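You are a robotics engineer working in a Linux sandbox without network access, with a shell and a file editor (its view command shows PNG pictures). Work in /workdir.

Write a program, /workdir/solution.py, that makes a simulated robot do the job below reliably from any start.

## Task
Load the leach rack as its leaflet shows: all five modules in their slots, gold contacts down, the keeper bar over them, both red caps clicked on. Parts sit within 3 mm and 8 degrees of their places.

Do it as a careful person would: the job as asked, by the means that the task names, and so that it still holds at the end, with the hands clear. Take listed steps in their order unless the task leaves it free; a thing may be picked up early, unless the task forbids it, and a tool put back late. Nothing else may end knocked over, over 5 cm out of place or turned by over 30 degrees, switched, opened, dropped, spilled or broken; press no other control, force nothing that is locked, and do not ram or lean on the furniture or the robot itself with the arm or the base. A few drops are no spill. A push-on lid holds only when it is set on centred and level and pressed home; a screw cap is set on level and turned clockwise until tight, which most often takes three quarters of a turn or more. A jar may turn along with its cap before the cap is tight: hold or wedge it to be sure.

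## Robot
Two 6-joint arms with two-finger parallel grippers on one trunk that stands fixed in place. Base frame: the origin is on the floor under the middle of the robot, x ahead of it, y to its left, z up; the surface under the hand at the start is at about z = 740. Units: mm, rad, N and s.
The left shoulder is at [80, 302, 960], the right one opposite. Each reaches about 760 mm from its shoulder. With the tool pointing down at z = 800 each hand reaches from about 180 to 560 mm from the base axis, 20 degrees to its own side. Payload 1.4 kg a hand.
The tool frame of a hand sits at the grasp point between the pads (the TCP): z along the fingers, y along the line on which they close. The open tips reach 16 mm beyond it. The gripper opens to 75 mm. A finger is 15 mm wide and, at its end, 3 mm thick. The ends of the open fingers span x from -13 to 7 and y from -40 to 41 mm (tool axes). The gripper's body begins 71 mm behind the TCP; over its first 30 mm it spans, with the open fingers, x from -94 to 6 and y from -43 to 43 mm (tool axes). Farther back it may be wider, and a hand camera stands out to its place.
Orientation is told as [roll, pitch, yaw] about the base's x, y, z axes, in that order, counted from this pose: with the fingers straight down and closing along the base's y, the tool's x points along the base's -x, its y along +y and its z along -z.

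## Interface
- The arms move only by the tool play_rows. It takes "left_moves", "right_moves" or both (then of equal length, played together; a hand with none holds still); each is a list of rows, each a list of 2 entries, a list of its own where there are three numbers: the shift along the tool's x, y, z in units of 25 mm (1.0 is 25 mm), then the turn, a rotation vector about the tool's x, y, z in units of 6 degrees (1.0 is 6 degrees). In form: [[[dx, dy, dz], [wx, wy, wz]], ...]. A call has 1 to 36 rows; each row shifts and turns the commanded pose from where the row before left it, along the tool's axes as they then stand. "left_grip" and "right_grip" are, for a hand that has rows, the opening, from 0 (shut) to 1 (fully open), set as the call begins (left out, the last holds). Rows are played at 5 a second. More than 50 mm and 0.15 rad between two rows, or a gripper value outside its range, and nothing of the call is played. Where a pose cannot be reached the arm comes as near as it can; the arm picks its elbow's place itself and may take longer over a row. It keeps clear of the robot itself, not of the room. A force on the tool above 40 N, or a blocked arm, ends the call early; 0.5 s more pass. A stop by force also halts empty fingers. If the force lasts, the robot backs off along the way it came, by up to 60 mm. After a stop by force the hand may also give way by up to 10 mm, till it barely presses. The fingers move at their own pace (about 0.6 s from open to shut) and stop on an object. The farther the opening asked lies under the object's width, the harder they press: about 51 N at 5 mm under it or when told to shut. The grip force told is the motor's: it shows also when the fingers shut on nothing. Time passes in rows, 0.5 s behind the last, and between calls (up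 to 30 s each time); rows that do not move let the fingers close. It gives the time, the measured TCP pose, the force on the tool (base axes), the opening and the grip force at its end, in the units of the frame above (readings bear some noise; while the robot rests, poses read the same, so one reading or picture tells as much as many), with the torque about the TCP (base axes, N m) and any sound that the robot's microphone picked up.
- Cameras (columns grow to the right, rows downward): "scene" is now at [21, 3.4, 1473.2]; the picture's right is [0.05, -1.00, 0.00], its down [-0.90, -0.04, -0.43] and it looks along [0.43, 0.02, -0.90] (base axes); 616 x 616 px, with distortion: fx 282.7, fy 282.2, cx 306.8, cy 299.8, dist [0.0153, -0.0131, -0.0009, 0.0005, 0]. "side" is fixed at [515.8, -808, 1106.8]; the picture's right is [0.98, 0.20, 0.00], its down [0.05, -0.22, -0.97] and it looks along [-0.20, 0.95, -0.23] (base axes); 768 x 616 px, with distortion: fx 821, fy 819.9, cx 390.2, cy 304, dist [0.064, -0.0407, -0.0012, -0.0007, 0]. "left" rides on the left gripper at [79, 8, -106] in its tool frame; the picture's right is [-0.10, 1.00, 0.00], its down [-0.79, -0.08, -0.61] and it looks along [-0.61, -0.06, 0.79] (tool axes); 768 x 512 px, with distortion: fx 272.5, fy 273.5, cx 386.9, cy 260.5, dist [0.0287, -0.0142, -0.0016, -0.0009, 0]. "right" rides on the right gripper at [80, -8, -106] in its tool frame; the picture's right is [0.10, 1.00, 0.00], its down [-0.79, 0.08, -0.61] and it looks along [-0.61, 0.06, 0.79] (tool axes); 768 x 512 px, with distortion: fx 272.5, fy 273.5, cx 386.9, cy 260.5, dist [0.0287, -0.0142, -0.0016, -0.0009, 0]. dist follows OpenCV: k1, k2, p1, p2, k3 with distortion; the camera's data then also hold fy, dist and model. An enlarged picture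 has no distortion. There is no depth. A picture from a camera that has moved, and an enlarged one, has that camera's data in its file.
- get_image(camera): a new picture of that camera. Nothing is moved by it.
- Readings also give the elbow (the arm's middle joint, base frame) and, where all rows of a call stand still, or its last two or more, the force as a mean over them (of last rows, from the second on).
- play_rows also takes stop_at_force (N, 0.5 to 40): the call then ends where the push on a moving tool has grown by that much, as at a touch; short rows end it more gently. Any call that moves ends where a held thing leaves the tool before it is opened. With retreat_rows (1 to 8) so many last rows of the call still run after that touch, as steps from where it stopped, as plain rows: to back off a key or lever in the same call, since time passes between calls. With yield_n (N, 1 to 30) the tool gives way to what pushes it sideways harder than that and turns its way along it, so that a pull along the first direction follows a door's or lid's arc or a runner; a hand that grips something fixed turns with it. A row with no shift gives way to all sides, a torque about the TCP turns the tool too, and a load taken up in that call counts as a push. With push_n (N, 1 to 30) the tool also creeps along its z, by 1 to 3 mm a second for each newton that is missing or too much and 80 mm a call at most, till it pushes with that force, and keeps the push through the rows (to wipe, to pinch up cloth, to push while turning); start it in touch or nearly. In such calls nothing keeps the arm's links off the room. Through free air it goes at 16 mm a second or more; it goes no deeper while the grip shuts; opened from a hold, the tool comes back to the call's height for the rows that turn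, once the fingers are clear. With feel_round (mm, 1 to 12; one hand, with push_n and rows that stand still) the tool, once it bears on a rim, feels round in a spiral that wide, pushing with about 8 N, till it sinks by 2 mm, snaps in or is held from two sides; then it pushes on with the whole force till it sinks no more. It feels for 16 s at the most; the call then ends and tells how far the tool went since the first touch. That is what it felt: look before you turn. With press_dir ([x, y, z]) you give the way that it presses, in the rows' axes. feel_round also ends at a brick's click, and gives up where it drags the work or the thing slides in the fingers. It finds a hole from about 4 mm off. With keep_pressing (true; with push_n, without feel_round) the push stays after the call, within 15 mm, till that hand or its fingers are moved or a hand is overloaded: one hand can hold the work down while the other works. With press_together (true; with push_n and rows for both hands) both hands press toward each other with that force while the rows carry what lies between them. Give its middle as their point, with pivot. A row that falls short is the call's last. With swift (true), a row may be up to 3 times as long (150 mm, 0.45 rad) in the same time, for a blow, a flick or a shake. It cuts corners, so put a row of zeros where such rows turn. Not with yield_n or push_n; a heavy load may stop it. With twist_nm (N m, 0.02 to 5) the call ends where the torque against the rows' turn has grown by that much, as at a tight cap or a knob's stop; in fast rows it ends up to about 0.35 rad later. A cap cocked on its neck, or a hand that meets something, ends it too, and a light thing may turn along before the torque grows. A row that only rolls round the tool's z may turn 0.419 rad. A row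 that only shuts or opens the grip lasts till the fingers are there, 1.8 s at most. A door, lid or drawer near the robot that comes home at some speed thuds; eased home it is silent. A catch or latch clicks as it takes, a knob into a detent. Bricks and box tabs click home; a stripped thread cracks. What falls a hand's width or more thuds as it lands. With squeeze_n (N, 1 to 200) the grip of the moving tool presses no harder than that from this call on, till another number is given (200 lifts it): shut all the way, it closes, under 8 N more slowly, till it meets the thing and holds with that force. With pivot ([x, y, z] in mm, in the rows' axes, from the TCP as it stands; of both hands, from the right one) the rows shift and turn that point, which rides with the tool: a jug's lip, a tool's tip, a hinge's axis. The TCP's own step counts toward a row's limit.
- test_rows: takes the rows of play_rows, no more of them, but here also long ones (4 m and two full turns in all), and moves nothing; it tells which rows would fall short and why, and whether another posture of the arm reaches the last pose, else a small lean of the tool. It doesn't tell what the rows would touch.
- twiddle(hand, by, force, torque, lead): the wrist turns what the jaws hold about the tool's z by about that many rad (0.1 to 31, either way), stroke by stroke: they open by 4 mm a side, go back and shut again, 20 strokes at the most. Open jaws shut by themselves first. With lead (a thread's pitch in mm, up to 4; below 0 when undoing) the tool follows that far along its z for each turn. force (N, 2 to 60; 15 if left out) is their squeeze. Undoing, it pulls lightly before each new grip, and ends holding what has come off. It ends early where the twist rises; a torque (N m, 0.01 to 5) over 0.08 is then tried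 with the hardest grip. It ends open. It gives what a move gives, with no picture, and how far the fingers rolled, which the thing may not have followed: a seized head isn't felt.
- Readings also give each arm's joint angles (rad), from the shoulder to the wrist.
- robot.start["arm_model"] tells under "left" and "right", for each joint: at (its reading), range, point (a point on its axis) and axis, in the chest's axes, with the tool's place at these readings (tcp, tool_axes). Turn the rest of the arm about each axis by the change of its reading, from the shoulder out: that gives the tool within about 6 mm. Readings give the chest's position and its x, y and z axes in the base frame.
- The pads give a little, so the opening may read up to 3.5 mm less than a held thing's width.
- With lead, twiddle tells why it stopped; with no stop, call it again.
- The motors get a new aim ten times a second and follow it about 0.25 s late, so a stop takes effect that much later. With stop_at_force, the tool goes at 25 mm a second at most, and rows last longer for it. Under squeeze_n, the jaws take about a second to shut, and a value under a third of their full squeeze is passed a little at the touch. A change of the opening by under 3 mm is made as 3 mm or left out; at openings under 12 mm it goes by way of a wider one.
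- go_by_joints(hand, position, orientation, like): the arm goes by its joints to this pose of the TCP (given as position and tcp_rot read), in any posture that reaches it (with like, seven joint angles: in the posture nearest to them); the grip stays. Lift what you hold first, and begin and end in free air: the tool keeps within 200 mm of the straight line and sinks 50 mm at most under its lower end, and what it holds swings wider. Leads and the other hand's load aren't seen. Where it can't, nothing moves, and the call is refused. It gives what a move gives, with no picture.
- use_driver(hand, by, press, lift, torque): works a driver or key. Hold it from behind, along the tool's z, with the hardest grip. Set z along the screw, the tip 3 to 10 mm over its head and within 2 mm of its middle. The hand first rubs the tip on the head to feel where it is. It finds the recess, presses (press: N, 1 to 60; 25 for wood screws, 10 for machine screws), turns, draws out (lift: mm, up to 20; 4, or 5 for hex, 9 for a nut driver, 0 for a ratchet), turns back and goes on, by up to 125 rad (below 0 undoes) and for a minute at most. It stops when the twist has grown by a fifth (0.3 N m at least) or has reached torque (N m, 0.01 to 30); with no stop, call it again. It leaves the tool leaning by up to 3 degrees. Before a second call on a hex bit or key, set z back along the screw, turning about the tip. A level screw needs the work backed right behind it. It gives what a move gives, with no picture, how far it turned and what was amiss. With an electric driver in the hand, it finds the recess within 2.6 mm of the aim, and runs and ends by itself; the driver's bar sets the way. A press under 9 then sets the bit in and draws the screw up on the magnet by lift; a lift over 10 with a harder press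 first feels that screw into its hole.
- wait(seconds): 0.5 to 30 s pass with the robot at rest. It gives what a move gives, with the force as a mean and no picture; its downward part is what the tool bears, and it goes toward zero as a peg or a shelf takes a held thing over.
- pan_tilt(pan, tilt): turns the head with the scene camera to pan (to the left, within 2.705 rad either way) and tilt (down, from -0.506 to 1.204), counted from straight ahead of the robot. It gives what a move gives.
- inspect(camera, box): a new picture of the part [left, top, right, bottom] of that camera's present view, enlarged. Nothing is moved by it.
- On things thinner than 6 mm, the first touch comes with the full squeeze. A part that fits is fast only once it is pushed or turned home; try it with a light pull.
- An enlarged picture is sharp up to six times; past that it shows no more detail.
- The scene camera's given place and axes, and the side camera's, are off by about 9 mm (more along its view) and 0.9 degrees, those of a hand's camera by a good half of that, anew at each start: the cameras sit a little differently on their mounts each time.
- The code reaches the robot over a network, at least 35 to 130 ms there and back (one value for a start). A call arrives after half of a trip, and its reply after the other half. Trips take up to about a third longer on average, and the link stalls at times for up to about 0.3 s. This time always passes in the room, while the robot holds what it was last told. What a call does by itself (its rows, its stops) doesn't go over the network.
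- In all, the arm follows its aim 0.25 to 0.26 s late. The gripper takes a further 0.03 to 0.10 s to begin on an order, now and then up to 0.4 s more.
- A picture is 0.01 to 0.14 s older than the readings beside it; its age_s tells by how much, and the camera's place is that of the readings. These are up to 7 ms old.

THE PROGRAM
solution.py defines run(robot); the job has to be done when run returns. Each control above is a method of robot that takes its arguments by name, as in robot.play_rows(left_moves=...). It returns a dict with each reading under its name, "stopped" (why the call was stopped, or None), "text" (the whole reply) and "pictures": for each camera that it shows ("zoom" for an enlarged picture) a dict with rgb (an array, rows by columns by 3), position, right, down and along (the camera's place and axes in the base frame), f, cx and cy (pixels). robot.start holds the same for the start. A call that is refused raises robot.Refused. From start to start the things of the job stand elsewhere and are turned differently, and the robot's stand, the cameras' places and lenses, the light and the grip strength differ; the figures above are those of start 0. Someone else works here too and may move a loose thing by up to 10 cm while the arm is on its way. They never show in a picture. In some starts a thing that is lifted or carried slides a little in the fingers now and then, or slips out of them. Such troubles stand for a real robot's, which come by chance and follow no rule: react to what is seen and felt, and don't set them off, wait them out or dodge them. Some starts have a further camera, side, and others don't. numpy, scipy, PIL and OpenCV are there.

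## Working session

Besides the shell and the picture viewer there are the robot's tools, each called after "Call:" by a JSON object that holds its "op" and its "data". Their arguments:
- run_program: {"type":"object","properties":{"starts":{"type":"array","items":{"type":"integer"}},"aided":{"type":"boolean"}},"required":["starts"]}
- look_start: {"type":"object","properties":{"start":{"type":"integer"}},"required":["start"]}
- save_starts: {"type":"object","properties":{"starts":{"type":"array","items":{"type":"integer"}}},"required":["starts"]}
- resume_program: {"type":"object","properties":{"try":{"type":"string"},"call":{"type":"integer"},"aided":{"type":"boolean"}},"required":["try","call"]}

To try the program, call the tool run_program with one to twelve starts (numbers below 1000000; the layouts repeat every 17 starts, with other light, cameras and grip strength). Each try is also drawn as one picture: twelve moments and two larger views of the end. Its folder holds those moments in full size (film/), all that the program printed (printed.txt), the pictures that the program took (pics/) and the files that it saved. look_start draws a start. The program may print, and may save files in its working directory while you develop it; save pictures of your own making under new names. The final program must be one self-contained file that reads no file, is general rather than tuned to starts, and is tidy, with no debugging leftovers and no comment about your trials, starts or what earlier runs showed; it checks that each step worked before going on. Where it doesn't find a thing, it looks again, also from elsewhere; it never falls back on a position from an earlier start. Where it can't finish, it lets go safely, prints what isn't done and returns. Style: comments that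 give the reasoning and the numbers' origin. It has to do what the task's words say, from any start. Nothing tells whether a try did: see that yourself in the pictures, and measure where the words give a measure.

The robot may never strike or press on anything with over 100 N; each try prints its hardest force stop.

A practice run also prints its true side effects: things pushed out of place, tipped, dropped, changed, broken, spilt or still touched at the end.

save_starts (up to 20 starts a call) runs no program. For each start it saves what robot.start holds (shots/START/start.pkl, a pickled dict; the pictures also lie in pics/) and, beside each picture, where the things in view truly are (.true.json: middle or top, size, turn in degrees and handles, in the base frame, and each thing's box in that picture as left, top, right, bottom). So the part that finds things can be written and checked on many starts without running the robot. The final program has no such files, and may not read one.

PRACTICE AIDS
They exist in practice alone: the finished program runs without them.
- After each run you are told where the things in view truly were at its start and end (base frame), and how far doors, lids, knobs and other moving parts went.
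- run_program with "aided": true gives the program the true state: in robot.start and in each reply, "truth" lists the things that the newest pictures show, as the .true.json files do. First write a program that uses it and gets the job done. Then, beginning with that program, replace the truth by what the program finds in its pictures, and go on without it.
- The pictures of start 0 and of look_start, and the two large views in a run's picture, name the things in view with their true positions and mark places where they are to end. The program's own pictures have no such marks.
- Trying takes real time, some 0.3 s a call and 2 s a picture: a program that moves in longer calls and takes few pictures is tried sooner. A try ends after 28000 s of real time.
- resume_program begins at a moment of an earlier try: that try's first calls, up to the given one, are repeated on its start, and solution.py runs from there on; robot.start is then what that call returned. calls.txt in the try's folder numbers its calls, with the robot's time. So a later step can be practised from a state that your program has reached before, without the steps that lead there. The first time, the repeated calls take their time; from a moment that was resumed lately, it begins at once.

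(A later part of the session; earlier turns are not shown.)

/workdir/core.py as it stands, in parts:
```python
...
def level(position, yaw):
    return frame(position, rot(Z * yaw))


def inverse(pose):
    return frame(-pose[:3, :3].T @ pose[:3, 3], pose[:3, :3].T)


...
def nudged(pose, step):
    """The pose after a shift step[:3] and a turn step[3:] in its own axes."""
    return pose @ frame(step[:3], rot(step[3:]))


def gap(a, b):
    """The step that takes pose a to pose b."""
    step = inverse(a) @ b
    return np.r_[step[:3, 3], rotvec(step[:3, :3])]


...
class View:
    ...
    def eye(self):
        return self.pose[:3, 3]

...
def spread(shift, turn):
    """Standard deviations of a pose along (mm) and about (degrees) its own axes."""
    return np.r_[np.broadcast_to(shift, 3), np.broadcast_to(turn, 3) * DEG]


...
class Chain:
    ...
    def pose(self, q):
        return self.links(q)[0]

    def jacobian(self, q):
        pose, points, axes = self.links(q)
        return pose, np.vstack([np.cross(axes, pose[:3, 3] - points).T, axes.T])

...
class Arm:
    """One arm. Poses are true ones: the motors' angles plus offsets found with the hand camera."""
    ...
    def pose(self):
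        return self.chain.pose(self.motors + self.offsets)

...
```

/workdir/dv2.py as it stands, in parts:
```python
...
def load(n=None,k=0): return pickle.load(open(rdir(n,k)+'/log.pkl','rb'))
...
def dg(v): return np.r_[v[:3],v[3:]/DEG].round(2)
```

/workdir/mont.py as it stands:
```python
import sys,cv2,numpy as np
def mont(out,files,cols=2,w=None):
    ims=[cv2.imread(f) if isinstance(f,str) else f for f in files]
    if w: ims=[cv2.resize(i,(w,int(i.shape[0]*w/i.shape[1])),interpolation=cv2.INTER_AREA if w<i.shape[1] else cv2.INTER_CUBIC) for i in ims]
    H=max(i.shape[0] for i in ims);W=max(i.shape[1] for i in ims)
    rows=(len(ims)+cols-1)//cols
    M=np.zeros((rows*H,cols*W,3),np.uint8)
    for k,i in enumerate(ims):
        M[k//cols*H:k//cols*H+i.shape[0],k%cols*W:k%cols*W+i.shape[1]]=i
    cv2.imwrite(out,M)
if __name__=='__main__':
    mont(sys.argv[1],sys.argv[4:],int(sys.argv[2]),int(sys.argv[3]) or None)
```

```bash
cd /workdir && cat >> dv2.py <<'EOF'
RK={0:(420,70),1:(520,-80),5:(520,-80),2:(470,-30),10:(470,-30),3:(570,20),4:(470,20),9:(470,20),6:(420,-80),7:(420,-80),8:(470,70),12:(470,70),15:(470,70),11:(520,-30),13:(420,-30),14:(470,-130),16:(420,20)}
def ld(n,s): return pickle.load(open(f'runs/{n:03d}_start{s}/log.pkl','rb'))
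def nt(D,t): return [n for n in D['notes'] if n['tag']==t]
EOF
cat > t7.py <<'EOF'
from dv2 import *
for s in (1,3,8,11,13,14):
    D=ld(12,s);c=nt(D,'cal')[0];true=level([*RK[s],756.3],0)
    class R: start=D['start']
    arms=[Arm(R,'left'),Arm(R,'right')]
    print('start',s,'est rack err',dg(gap(true,c['rack'])))
    for i in (0,1):
        a=arms[i];S=[(q,seen,k<c['n0']) for k,(j,q,seen) in enumerate(c['sights']) if j==i];M=c['mounts'][i]
        E=np.array([gap(a.chain.pose(q),true@inverse(seen)@inverse(M)) for q,seen,_ in S])
        cv=np.array([gap(c['rack'],a.chain.pose(q+c['offsets'][i])@M@seen) for q,seen,tr in S if not tr])
        def f(x,sig):
            return np.r_[np.ravel([gap(true,a.chain.pose(q+x[:6]+x[6:12]*-a.chain.jacobian(q)[1][2]/400)@nudged(np.eye(4),x[12:18])@M@seen)/spread(.7,.2) for q,seen,_ in S]),x/sig]
        print(' ',a.side,len(S),'tool err mean',dg(E.mean(0)),'sd',dg(E.std(0)),'| crossval rms',dg(np.sqrt((cv**2).mean(0))))
        for name,sig in (('off',np.r_[[.05]*6,[1e-6]*12]),('off+sag',np.r_[[.05]*6,[.05]*6,[1e-6]*6]),('off+tool',np.r_[[.05]*6,[1e-6]*6,[10]*3,[.05]*3])):
            r=least_squares(f,np.zeros(18),args=(sig,),x_scale='jac');res=r.fun[:-18].reshape(-1,6)*spread(.7,.2)
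            print('    ',name,dg(np.sqrt((res**2).mean(0))),(r.x[:6]*1e3).round(),(r.x[6:12]*1e3).round() if 'sag' in name else dg(r.x[12:]) if 'tool' in name else '')
EOF
python t7.py
```

```text
start 1 est rack err [-0.   -6.29 -2.38  0.    0.   -0.8 ]
  left 10 tool err mean [-2.83 -2.33  1.95 -2.18 -1.13  3.73] sd [3.23 2.65 3.72 1.86 2.21 0.47] | crossval rms [0.82 0.86 0.88 0.1  0.16 0.15]
     off [0.69 0.97 1.28 0.17 0.17 0.22] [ 33. -13.  24. -43.  68. -34.] 
     off+sag [0.63 0.86 0.7  0.14 0.16 0.23] [ 34. -36.  33. -44.  69. -34.] [ -0.  18. -10.   2.   3.  12.]
     off+tool [0.56 0.97 1.1  0.15 0.17 0.16] [ 34.  -7.  26. -51.  67. -17.] [-1.04  1.13 -3.16 -0.24 -0.06  0.89]
  right 13 tool err mean [ 1.41 -0.78  2.    0.54  0.89  0.03] sd [1.03 1.24 0.65 0.8  0.46 0.36] | crossval rms [0.6  0.79 0.3  0.03 0.1  0.13]
     off [0.8  0.79 0.58 0.11 0.1  0.11] [  2.  15. -19.  22.  15.   2.] 
     off+sag [0.41 0.65 0.55 0.1  0.12 0.13] [  2.  16. -21.  22.  16.   2.] [  0.   1.  -1.  25. -22.   3.]
     off+tool [0.3  0.7  0.59 0.09 0.09 0.11] [  2.  18. -12.  13.  14.   1.] [-1.92  0.   -2.66  0.04 -0.01  0.04]
start 3 est rack err [2.65 4.63 0.7  0.   0.   0.58]
  left 11 tool err mean [ 0.3  -0.34  1.87 -0.45 -0.09  0.48] sd [0.99 0.83 1.35 0.25 0.55 0.06] | crossval rms [0.72 1.47 1.79 0.14 0.14 0.11]
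     off [0.53 1.19 1.29 0.16 0.14 0.08] [ 5.  2.  2. -4. 12. -3.] 
     off+sag [0.53 1.15 0.68 0.11 0.09 0.09] [  6. -29.  45. -10.  14.  -3.] [  0.  25. -53.  38.  -3.  -0.]
     off+tool [0.48 0.94 1.23 0.17 0.17 0.07] [ 5.  4.  4. -6. 12. -2.] [-1.14  0.19 -0.92  0.05 -0.1   0.08]
  right 11 tool err mean [ 0.2   3.99 -0.5   0.77 -1.11 -0.83] sd [2.44 1.23 1.75 0.67 0.96 0.32] | crossval rms [0.68 0.76 1.81 0.13 0.16 0.12]
     off [0.94 0.55 1.5  0.17 0.23 0.14] [ 16. -15.  29. -33.  26.  -2.] 
     off+sag [0.72 0.46 1.06 0.14 0.17 0.14] [ 17. -62.  55. -36.  27.  -1.] [ -0.  36. -30.   8.   6.  -4.]
     off+tool [0.6  0.49 1.08 0.2  0.13 0.08] [ 16.  -9.  22. -29.  22.  -1.] [ 0.62  0.12 -1.19  0.36 -0.26 -0.05]
start 8 est rack err [3.86 6.31 0.28 0.   0.   1.05]
  left 13 tool err mean [-0.09 -0.1   1.17 -0.23 -0.03  0.48] sd [0.62 0.74 0.52 0.15 0.31 0.05] | crossval rms [0.62 1.02 0.8  0.18 0.08 0.09]
     off [0.45 0.89 0.51 0.13 0.1  0.07] [ 4.  2.  2. -3.  7. -4.] 
     off+sag [0.41 0.87 0.39 0.13 0.09 0.06] [ 4. -7.  6. -3.  7. -5.] [-0.  8. -7.  9. 10. -0.]
     off+tool [0.42 0.6  0.51 0.13 0.11 0.06] [ 4.  1.  6. -6.  7. -2.] [-1.04  0.   -0.48  0.02  0.01  0.13]
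  right 10 tool err mean [-6.11  8.12 -1.48  3.14 -2.51  0.23] sd [4.25 3.53 3.7  1.92 2.4  0.72] | crossval rms [0.63 0.99 0.72 0.08 0.12 0.13]
     off [0.83 1.01 1.12 0.24 0.27 0.23] [ 43. -27.  41. -67.  84.  42.] 
     off+sag [0.72 0.99 0.73 0.25 0.25 0.25] [ 44. -50.  59. -69.  84.  42.] [  0.  19. -24.  18.  18.  -7.]
     off+tool [0.69 0.85 0.89 0.16 0.14 0.12] [ 42. -16.  38. -73.  77.  21.] [-0.9   1.04 -4.29  0.53 -0.17  1.16]
start 11 est rack err [-0.01  4.74 -2.31  0.    0.    0.68]
  left 12 tool err mean [ 2.18  0.72  2.07 -0.04  0.64 -2.21] sd [2.41 1.84 1.38 0.56 0.31 0.36] | crossval rms [0.88 1.18 1.05 0.13 0.12 0.15]
     off [0.45 0.97 0.65 0.13 0.1  0.12] [-7.  9. -7. 15. -4. 33.] 
     off+sag [0.46 0.95 0.57 0.11 0.09 0.12] [-7. -1.  0. 14. -4. 33.] [-0.  8. -9.  4.  0. -6.]
     off+tool [0.35 0.79 0.66 0.13 0.1  0.08] [-7. 10. -5. 13. -3. 17.] [-0.96 -0.58 -0.72  0.1  -0.06 -0.93]
  right 13 tool err mean [ 0.48  1.04  0.51  0.78 -0.19  0.47] sd [0.6  0.58 0.89 0.21 0.73 0.06] | crossval rms [0.74 1.3  1.28 0.17 0.17 0.08]
     off [0.44 0.67 1.21 0.17 0.14 0.07] [ 7. -2.  6. -5. 19. 15.] 
     off+sag [0.35 0.51 0.74 0.11 0.09 0.09] [  8. -38.  27.  -9.  20.  15.] [  0.  30. -25.  12. -12.  -1.]
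     off+tool [0.4  0.61 1.1  0.18 0.12 0.08] [ 6.  2.  5. -6. 17.  8.] [-0.51  0.48 -1.14  0.13 -0.18  0.41]
start 13 est rack err [ 8.65 -3.34 -4.85  0.    0.   -1.03]
  left 13 tool err mean [-2.91 -7.13 -3.26  1.18 -1.93  0.82] sd [7.57 3.3  3.27 2.   1.32 0.82] | crossval rms [2.08 3.45 1.97 0.22 0.25 0.2 ]
     off [1.53 2.47 2.74 0.32 0.34 0.15] [ 20. -29.  37. -64.   2.  -0.] 
     off+sag [1.03 2.34 0.91 0.33 0.29 0.22] [ 21. -82.  94. -67.   4.  -2.] [  0.  50. -85.  52.  33.  23.]
     off+tool [1.55 1.74 2.27 0.3  0.41 0.15] [ 22. -19.  44. -78.  -0.  -0.] [-3.09  0.67 -5.32 -0.09 -0.21 -0.03]
  right 13 tool err mean [-0.12  2.75 -0.26 -0.17 -0.64  5.54] sd [1.59 1.   1.9  0.61 0.34 0.28] | crossval rms [0.75 1.64 1.08 0.22 0.16 0.18]
     off [0.61 0.82 1.62 0.19 0.16 0.17] [ -6. -18.  30. -28.  -2.  92.] 
     off+sag [0.56 0.57 0.65 0.17 0.14 0.17] [ -5. -51.  71. -31.  -1.  92.] [ -0.  31. -60.  43.  11.  -3.]
     off+tool [0.69 0.69 1.33 0.19 0.15 0.14] [ -6. -13.  31. -32.  -2.  47.] [-1.15  1.71 -2.19 -0.07 -0.21  2.59]
start 14 est rack err [-3.08  1.96 -2.46  0.    0.    0.07]
  left 12 tool err mean [ 2.09  4.39  4.78 -0.11  1.05  3.2 ] sd [2.52 1.22 1.54 0.68 0.5  0.48] | crossval rms [0.83 1.29 1.07 0.18 0.24 0.15]
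     off [0.87 1.09 0.96 0.19 0.1  0.16] [ -6.  23. -23.  23.  -4. -59.] 
     off+sag [0.83 1.1  0.95 0.16 0.08 0.15] [ -6.  18.  -1.  17.  -4. -59.] [  0.   5. -30.  42.   6.   0.]
     off+tool [0.29 0.71 0.91 0.12 0.1  0.09] [ -6.  23. -14.  15.  -2. -31.] [-2.18  0.88 -1.41  0.21  0.12  1.7 ]
  right 13 tool err mean [ 0.72 -0.72  1.68  0.12  0.53  1.63] sd [2.01 1.72 1.76 0.68 0.38 0.3 ] | crossval rms [0.8  1.58 0.95 0.24 0.14 0.13]
     off [0.92 1.37 0.76 0.2  0.14 0.16] [-8.  9. -8. 15. -4. 24.] 
     off+sag [0.69 1.27 0.76 0.18 0.11 0.17] [ -7.  -9. -14.  16.  -4.  24.] [  0.  19.   8.   7. -24.  -2.]
     off+tool [0.57 1.03 0.85 0.18 0.12 0.12] [-9. 10. -6. 15. -5. 12.] [-1.11  1.07 -0.55 -0.11 -0.18  0.6 ]
```

```bash
cd /workdir && ls && cat mk.sh && wc -l src/*.py && cat src/a_base.py src/b_view.py
```

```text
a1.py
a2.py
a3.py
a4.py
a5.py
a6.py
a7.py
a8.py
core.py
dv.py
dv2.py
e1.py
e2.py
e3.py
e4.py
e5.py
e6.py
e7.py
explib.py
fing.pkl
id.npy
idp.npy
kin.py
lay.py
mk.sh
mont.py
o.txt
pics
reach.py
runs
sf.py
shots
solution.py
src
start0
t1.py
t2.py
t3.py
t4.py
t5.py
t6.py
t7.py
v
cd /workdir; cat src/a_base.py src/b_view.py src/b2_shape.py src/c_arm.py src/d_job.py > core.py; cat core.py $1 src/z_dev.py > solution.py; python -c "import solution"
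   75 src/a_base.py
  256 src/b2_shape.py
  140 src/b_view.py
  221 src/c_arm.py
   76 src/d_cal.py
  371 src/d_job.py
   34 src/z_dev.py
 1173 total
import collections
import functools
import itertools

import cv2
import numpy as np
from scipy.optimize import least_squares
from scipy.spatial import ConvexHull
from scipy.spatial.transform import Rotation

DEG = np.pi / 180
X, Y, Z = np.eye(3)


class Trouble(Exception):
    """A step that cannot be finished; the text says what is amiss."""


# ---------------------------------------------------------------- poses (4 x 4, mm)

def rot(vector):
    return cv2.Rodrigues(np.asarray(vector, float))[0]


def rotvec(matrix):
    return Rotation.from_matrix(matrix).as_rotvec()


def frame(position=(0, 0, 0), rotation=None):
    pose = np.eye(4)
    pose[:3, 3] = position
    if rotation is not None:
        pose[:3, :3] = rotation
    return pose


def level(position, yaw):
    return frame(position, rot(Z * yaw))


def inverse(pose):
    return frame(-pose[:3, :3].T @ pose[:3, 3], pose[:3, :3].T)


def apply(pose, points):
    return np.asarray(points, float) @ pose[:3, :3].T + pose[:3, 3]


def shifted(pose, shift):
    return frame(shift) @ pose


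def nudged(pose, step):
    """The pose after a shift step[:3] and a turn step[3:] in its own axes."""
    return pose @ frame(step[:3], rot(step[3:]))


def gap(a, b):
    """The step that takes pose a to pose b."""
    step = inverse(a) @ b
    return np.r_[step[:3, 3], rotvec(step[:3, :3])]


def yaw_of(pose):
    return np.arctan2(pose[1, 0], pose[0, 0])


def unit(vectors):
    return vectors / np.linalg.norm(vectors, axis=-1, keepdims=True)


def pointing_down(yaw, lean):
    """Tool axes; a lean below zero tips the wrist toward the hand camera's side."""
    return rot(Z * yaw) @ np.diag([-1.0, 1.0, -1.0]) @ rot(Y * lean)


# ---------------------------------------------------------------- pictures

def given_pose(picture):
    axes = np.array([picture["right"], picture["down"], picture["along"]]).T
    return frame(picture["position"], Rotation.from_matrix(axes).as_matrix())


class View:
    """A picture with its lens and the best known pose of its camera."""

    def __init__(self, picture, pose):
        self.rgb = picture["rgb"].astype(np.float32)
        self.size = np.array(self.rgb.shape[1::-1])
        self.focal = np.array([picture["f"], picture.get("fy", picture["f"])], float)
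        self.centre = np.array([picture["cx"], picture["cy"]], float)
        self.dist = np.array(picture.get("dist", np.zeros(5)), float)
        self.pose = pose
        self.tints = {}

    def tinted(self, tint):
        if tint not in self.tints:
            self.tints[tint] = tint(cv2.GaussianBlur(self.rgb, (0, 0), 0.8)).astype(np.float32)
        return self.tints[tint]

    @property
    def eye(self):
        return self.pose[:3, 3]

    def pixels(self, points, pose=None):
        pose = self.pose if pose is None else pose
        local = (np.asarray(points, float) - pose[:3, 3]) @ pose[:3, :3]
        depth = np.maximum(local[..., 2], 1.0)
        x, y = local[..., 0] / depth, local[..., 1] / depth
        k1, k2, p1, p2, k3 = self.dist
        r = np.minimum(x * x + y * y, 3.5)      # the lens model holds only inside the picture
        radial = 1 + r * (k1 + r * (k2 + r * k3))
        bent = np.stack([x * radial + 2 * p1 * x * y + p2 * (r + 2 * x * x),
                         y * radial + 2 * p2 * x * y + p1 * (r + 2 * y * y)], -1)
        return bent * self.focal + self.centre

    def on_plane(self, pixels, z):
        """Where the rays through these pixels reach height z."""
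        lens = np.array([[self.focal[0], 0, self.centre[0]], [0, self.focal[1], self.centre[1]], [0, 0, 1]])
        flat = cv2.undistortPoints(np.asarray(pixels, float).reshape(-1, 1, 2), lens, self.dist)[:, 0]
        rays = np.c_[flat, np.ones(len(flat))] @ self.pose[:3, :3].T
        return self.eye + rays * ((z - self.eye[2]) / np.minimum(rays[:, 2], -1e-3))[:, None]

    def inside(self, pixels, margin=2):
        return np.all((pixels > margin) & (pixels < self.size - 1 - margin), axis=-1)

    def scale(self, points):
        """Pixels to a millimetre at these points."""
        return self.focal[0] / np.maximum((np.asarray(points) - self.eye) @ self.pose[:3, 2], 1.0)

    def normals(self, points, directions, pose=None):
        """Pixels of points on edges, and the edges' normals in the picture."""
        pixels = self.pixels(points, pose)
        along = unit(self.pixels(points + 0.1 * directions, pose) - pixels + 1e-12)
        return pixels, np.c_[along[:, 1], -along[:, 0]]


def sample(image, pixels):
    flat = pixels.reshape(-1, 2).astype(np.float32)
    padded = np.vstack([flat, np.zeros((1000 - len(flat) % 1000, 2), np.float32)])     # remap wants a grid
    values = cv2.remap(image, padded.reshape(-1, 1000, 2), None, cv2.INTER_LINEAR,
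                       borderMode=cv2.BORDER_REPLICATE)
    return values.reshape((-1,) + image.shape[2:])[:len(flat)].reshape(pixels.shape[:-1] + image.shape[2:])


def steepest_rise(image, pixels, normals, reach):
    """Along each normal, the place where the image rises most, and by how much in a pixel."""
    steps = np.arange(-reach - 0.5, reach + 0.51, 0.5)
    profile = sample(image, pixels[:, None] + normals[:, None] * steps[:, None])
    rise = profile[:, 2:] - profile[:, :-2]
    best = np.clip(rise.argmax(1), 1, rise.shape[1] - 2)
    before, peak, after = (rise[np.arange(len(rise)), best + k] for k in (-1, 0, 1))
    between = np.clip(0.5 * (before - after) / np.minimum(before - 2 * peak + after, -1e-6), -1, 1)
    return pixels + normals * (steps[1:-1][best] + 0.5 * between)[:, None], peak


# ---------------------------------------------------------------- hand camera against its fingers

# The hand cameras as designed (tool frame); the true mounts differ by some millimetres.
MOUNTS = {"left": frame([79.66, 7.98, -106.26], rot([-0.4968, -0.5475, 1.60134])),
          "right": frame([79.47, -7.68, -106.93], rot([-0.53363, -0.4838, 1.41516]))}

# Edges of the fingers that the hand camera sees, measured in its pictures: both ends as
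# (x, distance from the pad's face, z), the finger that has the edge (0 both, 1 the plain one,
# 2 the one with the toothed rail), the side on which the background lies, and the sample count.
FINGER_EDGES = [((7.0, 2.84, 14.03), (7.06, 6.57, -7.21), 0, 1, 8),
                ((7.27, 7.13, -12.03), (7.32, 20.02, -42.99), 0, 1, 14),
                ((1.07, 0.24, 15.53), (-5.1, 0.15, 14.71), 0, -1, 3),
                ((-7.96, -0.12, 10.96), (-35.25, 1.25, -19.78), 0, -1, 12),
                ((3.01, 24.68, -62.82), (-24.01, 24.38, -62.97), 1, 1, 10),
                ((5.96, 24.19, -57.98), (5.75, 24.36, -66.98), 2, 1, 4),
                ((1.98, 25.31, -69.63), (-15.04, 25.3, -69.62), 2, 1, 6),
                ((7.89, -27.0, -64.73), (7.74, -17.0, -64.63), 2, 1, 5),
                ((6.39, 0.62, 15.26), (4.39, 0.02, 15.26), 0, -1, 1)]
FULL_OPENING = 75.0


def find_mount(side, pictures):
    """The hand camera's pose in the tool frame, from the outline of the open fingers."""
    points, directions = [], []
    for (start, end, owner, sense, count), finger in itertools.product(FINGER_EDGES, (-1, 1)):
        if owner in (0, 1 if (finger < 0) == (side == "left") else 2):
            line = np.linspace(start, end, 2 * count + 1)[1::2]
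            points.append((line + Y * FULL_OPENING / 2) * [1, finger, 1])
            directions += [unit(np.subtract(end, start) * [1, finger, 1]) * sense * finger] * count
    points, directions = np.vstack(points), np.array(directions)

    # Over several pictures the background averages out, while the dark fingers stay.
    view = View(pictures[0], MOUNTS[side])
    mean = np.mean([p["rgb"] for p in pictures], axis=0).astype(np.float32)
    grey = cv2.cvtColor(mean, cv2.COLOR_RGB2GRAY)
    soft = cv2.GaussianBlur(np.log(grey + 15), (0, 0), 2.5)
    slope = np.dstack([cv2.Sobel(soft, -1, 1, 0), cv2.Sobel(soft, -1, 0, 1)]) / 8
    shifts = np.array(list(itertools.product(np.arange(-18, 18.1, 1.5), repeat=3)))
    normals = view.normals(points, directions)[1]
    tried = view.pixels(points - shifts[:, None])
    score = np.clip((sample(slope, tried) * normals).sum(-1), -0.02, 0.05).mean(1)
    score -= 0.03 * sample(np.log(grey + 15) + mean.std(-1) / 8, tried - 4 * normals).mean(1)

    def mount(x):
        return frame(MOUNTS[side][:3, 3] + x[:3], rot(x[3:]) @ MOUNTS[side][:3, :3])

    x = np.r_[shifts[score.argmax()], 0, 0, 0]
    grey = cv2.GaussianBlur(grey, (0, 0), 0.7)
    for reach in (8, 6, 4, 2.5):
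        pixels, normals = view.normals(points, directions, mount(x))
        edges, rise = steepest_rise(grey, pixels, normals, reach)

        def misfit(x):
            across = ((view.pixels(points, mount(x)) - edges) * normals).sum(1)
            return np.r_[across[rise > 4] / (reach / 8), x[:3] / 6, x[3:] / 0.005]

        x = least_squares(misfit, x, loss="cauchy").x
    return mount(x)
```

```bash
cd /workdir && cat src/b2_shape.py
```

```text
# ---------------------------------------------------------------- shapes, and fitting them to pictures

class Solid:
    """A convex body, given by its corners."""

    def __init__(self, corners):
        self.corners = np.asarray(corners, float)
        hull = ConvexHull(self.corners)
        self.planes = np.unique(hull.equations.round(6), axis=0)
        self.edges = []
        for face, (simplex, neighbours) in enumerate(zip(hull.simplices, hull.neighbors)):
            for k, other in enumerate(neighbours):
                normals = hull.equations[[face, other], :3]
                if other > face and normals[0] @ normals[1] < 0.9999:
                    self.edges.append((*self.corners[np.delete(simplex, k)], normals))
        self.wire = np.vstack([self.corners] + [spaced(a, b, 5) for a, b, _ in self.edges])

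    def outline(self, eye, spacing):
        """Points of the silhouette and its directions, such that View.normals point outward."""
        points, directions = [], []
        for a, b, normals in self.edges:
            facing = normals @ (eye - a)
            if facing[0] * facing[1] < 0:
                line = spaced(a, b, spacing)
                points.append(line)
                directions += [unit(b - a) * np.sign(np.cross(b - a, a - eye) @ normals.sum(0))] * len(line)
        return np.vstack(points), np.array(directions)

    def blocks(self, eye, points, margin, depth=1.0):
        """Whether the body, grown by margin, lies on the rays from the eye to depth times as far as the points."""
        room = margin - self.planes[:, :3] @ eye - self.planes[:, 3]
        rate = (points - eye) @ self.planes[:, :3].T + 1e-9
        enters = np.where(rate < 0, room / rate, 0).max(1)
        leaves = np.where(rate > 0, room / rate, depth).min(1)
        return (enters > 0) & (enters < np.minimum(leaves, depth))

    def distance(self, points):
        """A lower bound of the points' least distance from the body; below zero inside."""
        return (points @ self.planes[:, :3].T + self.planes[:, 3]).max(1).min()


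def spaced(a, b, spacing):
    count = int(np.linalg.norm(b - a) / spacing) + 1
    return np.linspace(a, b, 2 * count + 1)[1::2]


def rim(length, width, radius, z=0.0, at=(0, 0)):
    """Corners of a rounded rectangle, counterclockwise."""
    corners = []
    for k, (sx, sy) in enumerate([(1, 1), (-1, 1), (-1, -1), (1, -1)]):
        for angle in (k + np.linspace(0, 1, 6 if radius else 1)) * np.pi / 2:
            corners.append([at[0] + sx * (length / 2 - radius) + radius * np.cos(angle),
                            at[1] + sy * (width / 2 - radius) + radius * np.sin(angle), z])
    corners = np.array(corners)
    return corners[np.linalg.norm(corners - np.roll(corners, 1, 0), axis=1) > 1e-6]


def block(length, width, low, high, radius=0.0, at=(0, 0)):
    return Solid(np.vstack([rim(length, width, radius, z, at) for z in (low, high)]))


def rod(width, low, high, at=(0, 0)):
    return block(width, width, low, high, width / 2, at)


def curve(corners, spacing):
    """Points and directions along a closed line on a face that looks up; outward if counterclockwise."""
    legs = [(spaced(a, b, spacing), unit(a - b)) for a, b in zip(corners, np.roll(corners, -1, 0))]
    return np.vstack([line for line, _ in legs]), np.vstack([[way] * len(line) for line, way in legs])


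class Shape:
    """A thing's bodies, and what tells it from its surroundings in a picture.

    tint makes an image that is higher on the thing than beside it. The thing is fitted by the
    silhouette of its faces (if any) and by the closed curves on its top.
    """

    def __init__(self, name, solids, tint=None, faces=None, curves=(), spacing=2.5, patches=()):
        self.patches = patches
        self.name, self.solids, self.tint, self.curves, self.spacing = name, solids, tint, curves, spacing
        self.faces = solids if faces is None else faces
        self.corners = np.vstack([solid.corners for solid in solids])
        self.wire = np.vstack([solid.wire for solid in solids])
        self.size = np.ptp(self.corners, axis=0)

    def outline(self, view, pose, others):
        """Points of the outline that this view should show, and their directions (the thing's axes)."""
        eye = apply(inverse(pose), view.eye)
        pieces = []
        for face in self.faces:
            points, directions = face.outline(eye, self.spacing)
            free = np.ones(len(points), bool)
            for other in self.faces:
                if other is not face:
                    free &= ~other.blocks(eye, points, 0.5, depth=3)
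            pieces.append((points[free], directions[free]))
        for points, directions in self.curves:
            free = np.ones(len(points), bool)
            for solid in self.solids:
                free &= ~solid.blocks(eye, points + Z * 0.7, 0.5)
            pieces.append((points[free], directions[free]))
        points, directions = (np.vstack(part) for part in zip(*pieces))
        world = apply(pose, points)
        free = view.inside(view.pixels(world), 4)
        for shape, place in others:
            back = inverse(place)
            for solid in shape.solids:
                free &= ~solid.blocks(apply(back, view.eye), apply(back, world), 0.6)
        return points[free], directions[free]


def clearance(a, pose_a, b, pose_b):
    """About the least distance between two shapes."""
    a_in_b = inverse(pose_b) @ pose_a
    wire_a, wire_b = apply(a_in_b, a.wire), apply(inverse(a_in_b), b.wire)
    return min([solid.distance(wire_a) for solid in b.solids] + [solid.distance(wire_b) for solid in a.solids])


def search(shape, pose, view, others, steps, blur):
    """Of the poses these steps away, the one whose outline lies best on edges in the view."""
    points, directions = shape.outline(view, pose, others)
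    if len(points) < 8:
        return pose
    points, directions = points[::len(points) // 120 + 1], directions[::len(points) // 120 + 1]
    blur = max(blur * view.scale(pose[:3, 3]), 1.0)
    soft = cv2.GaussianBlur(view.tinted(shape.tint), (0, 0), blur)
    normals = view.normals(apply(pose, points), directions @ pose[:3, :3].T)[1]
    moved = Rotation.from_rotvec(steps[:, 3:]).as_matrix() @ points.T + steps[:, :3, None]
    pixels = view.pixels(apply(pose, moved.transpose(0, 2, 1)))
    drop = sample(soft, pixels - normals * blur) - sample(soft, pixels + normals * blur)
    # The root counts many faint edges for more than a few strong ones.
    return nudged(pose, steps[(np.sign(drop) * np.sqrt(np.abs(drop))).mean(1).argmax()])


def grid(**spans):
    """All steps with x, y, z, roll, pitch or yaw = (limit, pitch of the grid)."""
    axes = [np.arange(-round(spans[name][0] / spans[name][1]), round(spans[name][0] / spans[name][1]) + 1)
            * spans[name][1] if name in spans else [0.0] for name in ("x", "y", "z", "roll", "pitch", "yaw")]
    return np.stack(np.meshgrid(*axes, indexing="ij"), -1).reshape(-1, 6)


def spread(shift, turn):
    """Standard deviations of a pose along (mm) and about (degrees) its own axes."""
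    return np.r_[np.broadcast_to(shift, 3), np.broadcast_to(turn, 3) * DEG]


class Fit:
    """A shape's pose from its edges in some views, held to the prior where they tell nothing.

    share is the part of the expected outline that was found in each view, and doubt the standard
    deviations left.
    """

    def __init__(self, shape, prior, prior_doubt, views, others=(), start=None, reaches=(3.0, 1.5, 0.8)):
        self.pose = prior if start is None else start
        for reach in reaches:
            edges = [self.edges(shape, view, others, reach) for view in views]
            for _ in range(4):
                information = np.diag(prior_doubt ** -2.0)
                pull = information @ gap(self.pose, prior)
                self.share = []
                for view, (points, found, normals, strong) in zip(views, edges):
                    world = apply(self.pose, points)
                    pixels, scale = view.pixels(world), view.scale(world)
                    off = ((found - pixels) * normals).sum(1) / scale
                    rates = np.stack([((view.pixels(world + 0.01 * axis) - pixels) * normals).sum(1)
                                      for axis in self.pose[:3, :3].T], 1) / (0.01 * scale[:, None])
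                    rows = np.c_[rates, np.cross(points, rates)]
                    noise = np.hypot(0.15, 0.4 / scale)
                    # Neighbouring points err alike, so a view counts as a dozen readings at most.
                    weight = strong / (1 + (off / np.maximum(noise, reach / 3)) ** 2) ** 2
                    weight *= min(1, 12 / max(len(points), 1)) / noise ** 2
                    information += rows.T @ (rows * weight[:, None])
                    pull += rows.T @ (weight * off)
                    self.share.append(np.sum(strong & (np.abs(off) < 2.5 * noise)) / max(len(points), 12))
                self.pose = nudged(self.pose, np.linalg.solve(information, pull))
        self.doubt = np.sqrt(np.diag(np.linalg.inv(information)))

    def edges(self, shape, view, others, reach):
        points, directions = shape.outline(view, self.pose, others)
        pixels, normals = view.normals(apply(self.pose, points), directions @ self.pose[:3, :3].T)
        if not len(points):
            return points, pixels, normals, np.zeros(0, bool)
        image = view.tinted(shape.tint)
        found, _ = steepest_rise(-image, pixels, normals, max(reach * view.scale(self.pose[:3, 3]), 2.0))
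        drop = sample(image, found - 1.5 * normals) - sample(image, found + 1.5 * normals)
        return points, found, normals, drop > 1


# Tints are scaled so that a drop of 1 across an edge is well above the grain.
def brightness(rgb):
    grey = rgb.mean(-1)
    return grey / (0.08 * np.percentile(grey, 90))


def darkness(rgb):
    return -brightness(rgb)


def greenness(rgb):
    return (rgb[..., 1] - rgb[..., 2]) / (rgb.mean(-1) + 25) / 0.07


def blueness(rgb):
    return (rgb[..., 2] - rgb[..., 1]) / (rgb.mean(-1) + 25) / 0.06


def redness(rgb):
    return (rgb[..., 0] - rgb[..., 1]) / (rgb.mean(-1) + 25) / 0.2


# The kit's sizes in mm, measured in the cameras' pictures. Each part's frame has its origin in
# the middle of its underside and x along its length.
PLATE_Z = 756.0     # the top at about 740, plus the board and the rack's plate of 8 mm each
HOLES = [(x, y) for x in (-33, -11, 11, 33) for y in (-48, -16, 16, 48)]
POST_X, SHOULDER_Z, PIN_TIP_Z, SOCKET_Z = 68.0, 31.0, 48.5, 14.0
LONG_SLOTS, SHORT_SLOTS = (-44, 0, 44), (-22, 22)

RACK = Shape("rack",
             [block(156, 152, -8, 0, 8)]
             + [block(12, 13, 0, SOCKET_Z, at=(x, side * y))
                for slots, y in ((LONG_SLOTS, 65), (SHORT_SLOTS, 32)) for x in slots for side in (-1, 1)]
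             + [rod(width, 0, top, (side * POST_X, 0))
                for width, top in ((12, SHOULDER_Z), (6, PIN_TIP_Z)) for side in (-1, 1)],
             brightness, faces=[],
             curves=[curve(rim(156, 152, 8), 4)]
             + [curve(rim(8, 8, 4, at=hole)[::-2], 4) for hole in HOLES],
             patches=[(8, 20), (10, 20)])
LONG = Shape("long module", [block(133.3, 3, 0, 30)], greenness, faces=[block(133.3, 1.3, 0, 30)],
             patches=[(2, 0), (3.5, 0)])
SHORT = Shape("short module", [block(67.6, 3, 0, 30)], blueness, faces=[block(67.6, 1.2, 0, 30)], spacing=1.5,
              patches=[(1.2, 0), (2, 0), (3, 0)])
BAR = Shape("keeper bar", [block(156, 22, 0, 8, 4), block(50, 12, 8, 28, 2)], blueness,
            curves=[curve(rim(7.5, 7.5, 3.75, 8, (side * POST_X, 0))[::-1], 2) for side in (-1, 1)],
            patches=[(5, 9), (9, 9)])
BOARD = Shape("board", [block(270, 540, -8, 0)], darkness, faces=[], curves=[curve(rim(270, 540, 0), 8)])
STAND = Shape("robot's stand", [block(270, 900, 700, 875, at=(35, 0))])
CAP = Shape("cap", [rod(16, 0, 16)], redness, spacing=1.5, patches=[(2.5, 6)])
HOLDERS = {module: Shape("holders", [block(13, 12, 0, 11, at=(side * (module.size[0] / 2 - 1.7), 0))
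                                     for side in (-1, 1)]) for module in (LONG, SHORT)}


@functools.lru_cache(None)
def gripper(opening):
    """Fingers, body, wrist and camera in the tool frame (see FINGER_EDGES and the robot's data)."""
    solids = [block(100, 86, -110, -71, at=(-44, 0)), rod(70, -200, -110, (-44, 0)),
              block(44, 48, -128, -86, at=(82, 0)), block(70, 20, -135, -100, at=(30, 0))]
    # A finger's sections from its end up: z, x of its back, thickness.
    sections = [(15.5, -6, 2.8), (-9, -26, 6.8), (-43, -58, 20), (-71, -84, 25)]
    for finger, piece in itertools.product((-1, 1), (sections[:2], sections[1:])):
        solids.append(Solid([[x, finger * (opening / 2 + y), z] for z, back, thick in piece
                             for x, y in ((7, 0), (7, thick), (back, 0), (back, thick / 2))]))
    return Shape("gripper", solids)
```

```bash
cd /workdir && cat src/c_arm.py
```

```text
# ---------------------------------------------------------------- arms

JOINTS = [0, 1, 3, 4, 5, 6]     # the third of the seven listed joints is a dummy


class Chain:
    """Kinematics of one arm, from the start's arm_model."""

    def __init__(self, model, chest):
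        self.zero = np.array(model["at"])[JOINTS]
        self.low, self.high = np.array(model["range"])[JOINTS].T
        self.low[2] = 0.2       # keeps the elbow from straightening, where the arm's aim is ill defined
        self.points = apply(chest, np.array(model["point"])[JOINTS])
        self.axes = unit(np.array(model["axis"])[JOINTS]) @ chest[:3, :3].T
        self.tool = chest @ frame(model["tcp"], Rotation.from_matrix(np.array(model["tool_axes"]).T).as_matrix())

    def links(self, q):
        """The tool's pose, and a point on each joint's axis with that axis."""
        pose, points, axes = np.eye(4), [], []
        for point, axis, angle in zip(self.points, self.axes, q - self.zero):
            points.append(pose[:3, :3] @ point + pose[:3, 3])
            axes.append(pose[:3, :3] @ axis)
            turn = rot(axis * angle)
            pose = pose @ frame(point - turn @ point, turn)
        return pose @ self.tool, np.array(points), np.array(axes)

    def pose(self, q):
        return self.links(q)[0]

    def jacobian(self, q):
        pose, points, axes = self.links(q)
        return pose, np.vstack([np.cross(axes, pose[:3, 3] - points).T, axes.T])

    def solve(self, goal, q):
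        """Joint angles for that pose by damped steps from q, and the error left in mm."""
        weight = np.array([1, 1, 1, 200, 200, 200.0])
        for _ in range(40):
            pose, jacobian = self.jacobian(q)
            error = np.r_[goal[:3, 3] - pose[:3, 3], rotvec(goal[:3, :3] @ pose[:3, :3].T)] * weight
            left = np.linalg.norm(error)
            if left < 0.005:
                break
            jacobian *= weight[:, None]
            step = np.linalg.solve(jacobian.T @ jacobian + np.eye(6) * (1 + 5 * left), jacobian.T @ error)
            q = np.clip(q + step * min(1, 0.4 / np.abs(step).max()), self.low, self.high)
        return q, left


# A joint comes to rest this far short of its aim (rad), on the side that it came from.
FRICTION_LAG = np.array([0.005, 0.018, 0.009, 0.009, 0.009, 0.007])
STIFFNESS = np.array([80, 80, 80, 10, 10, 10.0])    # N m per rad, from the joints' give under a push
ROW_MM, ROW_RAD = 40.0, 0.13    # under the limits of a row, 50 mm and 0.15 rad


class Arm:
    """One arm. Poses are true ones: the motors' angles plus offsets found with the hand camera."""

    def __init__(self, robot, side):
        self.robot, self.side = robot, side
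        self.sign = 1 if side == "left" else -1
        start = robot.start
        chest = frame(start["chest position"], Rotation.from_matrix(np.array(start["chest axes"]).T).as_matrix())
        self.chain = Chain(start["arm_model"][side], chest)
        self.offsets = np.zeros(6)
        self.mount = MOUNTS[side]
        self.lens = View(start["pictures"][side], self.mount)
        self.lag = {1: FRICTION_LAG.copy(), -1: -FRICTION_LAG}      # by the side a joint comes from
        self.take_reading(start)
        self.wanted, self.aim, self.sides = self.motors, self.motors, np.ones(6)
        self.command = self.chain.pose(self.aim)

    def take_reading(self, reply):
        self.reply = reply
        turn = Rotation.from_euler("xyz", reply[self.side + "_tcp_rot"]).as_matrix() @ pointing_down(0, 0)
        read = frame(reply[self.side + "_position"], turn)
        self.motors = self.chain.solve(read, np.array(reply[self.side + "_joint angles"])[JOINTS])[0]
        self.opening = reply[self.side + "_grip_width"]

    @property
    def pose(self):
        return self.chain.pose(self.motors + self.offsets)

    def angles(self, goal):
        """Motor angles that truly put the tool there."""
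        q, error = self.chain.solve(goal, self.chain.zero)
        if error > 3:
            q, error = self.chain.solve(goal, self.motors + self.offsets)
        if error > 3:
            raise Trouble(f"the {self.side} arm does not reach {goal[:3, 3].round()}")
        return q - self.offsets

    def play(self, aims, opening=None, **options):
        """Play rows through these motor angles; long legs are cut into rows of allowed length."""
        rows = []
        for aim in aims:
            count = 1
            while True:
                poses = [self.command] + [self.chain.pose(q) for q in np.linspace(self.aim, aim, count + 1)[1:]]
                steps = np.array([gap(a, b) for a, b in zip(poses, poses[1:])])
                excess = max(np.linalg.norm(steps[:, :3], axis=1).max() / ROW_MM,
                             np.linalg.norm(steps[:, 3:], axis=1).max() / ROW_RAD)
                if excess <= 1:
                    break
                count = int(count * excess) + 1
            rows += [[list(step[:3] / 25), list(step[3:] / (6 * DEG))] for step in steps]
            self.aim, self.command = np.array(aim), poses[-1]
        if opening is not None:
            options[self.side + "_grip"] = opening / FULL_OPENING
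        for first in range(0, len(rows), 36):
            self.take_reading(self.robot.play_rows(**{self.side + "_moves": rows[first:first + 36]}, **options))
            if self.reply["stopped"]:
                self.wanted = self.aim = self.motors
                self.command = self.chain.pose(self.aim)
                return False
        return True

    def follow(self, path, opening=None, **options):
        """Go through these motor angles, aiming beyond each by the lag that friction will cause."""
        aims, last = [], self.wanted
        for q in path:
            sides = np.where(np.abs(q - last) > 0.002, np.sign(last - q), self.sides)
            if (sides != self.sides).any():
                self.sides = sides
                aims.append(last - self.lags())
            aims.append(q - self.lags())
            last = q
        self.wanted = last
        if not self.play(aims + aims[-1:], opening, **options):
            raise Trouble(f"the {self.side} arm was stopped: {self.reply['stopped']}")

    def lags(self):
        return np.where(self.sides > 0, self.lag[1], self.lag[-1])

    def grip(self, opening, **options):
        self.play([self.aim], opening, **options)

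    def line(self, start, shift, count):
        """Motor angles along a straight shift from the angles start, in count legs."""
        pose, path = self.chain.pose(start + self.offsets), [start + self.offsets]
        for part in np.arange(1, count + 1) / count:
            path.append(self.chain.solve(shifted(pose, shift * part), path[-1])[0])
        return [q - self.offsets for q in path[1:]]

    def slide(self, shift, step=12.0, **options):
        self.follow(self.line(self.wanted, shift, int(np.linalg.norm(shift) / step) + 1), **options)

    def crossing(self, end, height):
        """Motor angles for the way up to that height, across, and down to the angles end."""
        def raised(q):
            rise = height - self.chain.pose(q + self.offsets)[2, 3]
            return [q] + (self.line(q, Z * rise, int(rise / 20) + 1) if rise > 1 else [])

        up, down = raised(self.wanted), raised(end)
        count = int(np.abs(down[-1] - up[-1]).max() / 0.1) + 2
        across = [raised(q)[-1] for q in np.linspace(up[-1], down[-1], count)[1:-1]]
        return up[1:] + across + down[::-1]

    def approach(self, goal, run_up=30.0, height=None, opening=None):
        """Come down on the goal so that every joint arrives on the move and from a known side."""
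        end = self.angles(goal)
        lead = self.line(end, Z * run_up, 1)[0] - end
        # Joints that a plain descent hardly turns get a run of their own, early in the descent.
        extra = np.where(lead < -0.002, -1, 1) * np.maximum(FRICTION_LAG + 0.016 - np.abs(lead), 0)
        top = end + lead + extra
        height = height or self.chain.pose(top + self.offsets)[2, 3]
        self.follow(self.crossing(top, height)
                    + [end + lead * 2 / 3 + extra / 2, end + lead / 3 + extra / 6, end], opening)
        for side in (1, -1):
            self.lag[side] += np.where(self.sides == side, 0.3 * np.clip(self.motors - end, -0.01, 0.01), 0)

    def press(self, force, steps=3):
        """Aim so far beyond the present pose that the joints' springs push straight down with this force."""
        jacobian = self.chain.jacobian(self.wanted + self.offsets)[1]
        give = -force * jacobian[2] / 1000 / STIFFNESS
        return self.play(np.linspace(self.aim, self.wanted - self.lags() + give, steps + 1)[1:])

    def picture(self, points=None):
        """A view from the hand camera, enlarged round these points if any are given."""
        if points is None:
            picture = self.robot.get_image(camera=self.side)["pictures"][self.side]
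        else:
            box = zoom_box(self.lens, self.pose @ self.mount, points)
            picture = self.robot.inspect(camera=self.side, box=box)["pictures"]["zoom"]
        self.motors = self.chain.solve(given_pose(picture) @ inverse(MOUNTS[self.side]), self.motors)[0]
        self.last_picture = picture
        return View(picture, self.pose @ self.mount)


def zoom_box(lens, pose, points):
    """A box round the points with the picture's proportions, enlarging by six at the most."""
    pixels = np.clip(lens.pixels(points, pose), 0, lens.size)
    low, high = pixels.min(0), pixels.max(0)
    size = lens.size * np.clip(((high - low) / lens.size).max(), 1 / 6, 1)
    corner = np.clip((low + high - size) / 2, 0, lens.size - size)
    return [int(v) for v in np.r_[corner, corner + size]]


class Head:
    """The scene camera, turned once toward the work and then left still."""

    def __init__(self, robot):
        self.robot = robot
        self.error = np.eye(4)

    def turn_to(self, point):
        toward = point - np.array(self.robot.start["pictures"]["scene"]["position"])
        tilt = np.arctan2(-toward[2], np.hypot(*toward[:2]))
        self.robot.pan_tilt(pan=float(np.arctan2(toward[1], toward[0])), tilt=float(min(tilt, 1.2)))
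        picture = self.robot.get_image(camera="scene")["pictures"]["scene"]
        self.lens = View(picture, given_pose(picture))

    def picture(self, points):
        box = zoom_box(self.lens, self.lens.pose @ self.error, points)
        picture = self.robot.inspect(camera="scene", box=box)["pictures"]["zoom"]
        return View(picture, given_pose(picture) @ self.error)


def square(middle, half):
    return np.asarray(middle) + np.array([[1, 1, 0], [1, -1, 0], [-1, 1, 0], [-1, -1, 0]]) * half
```

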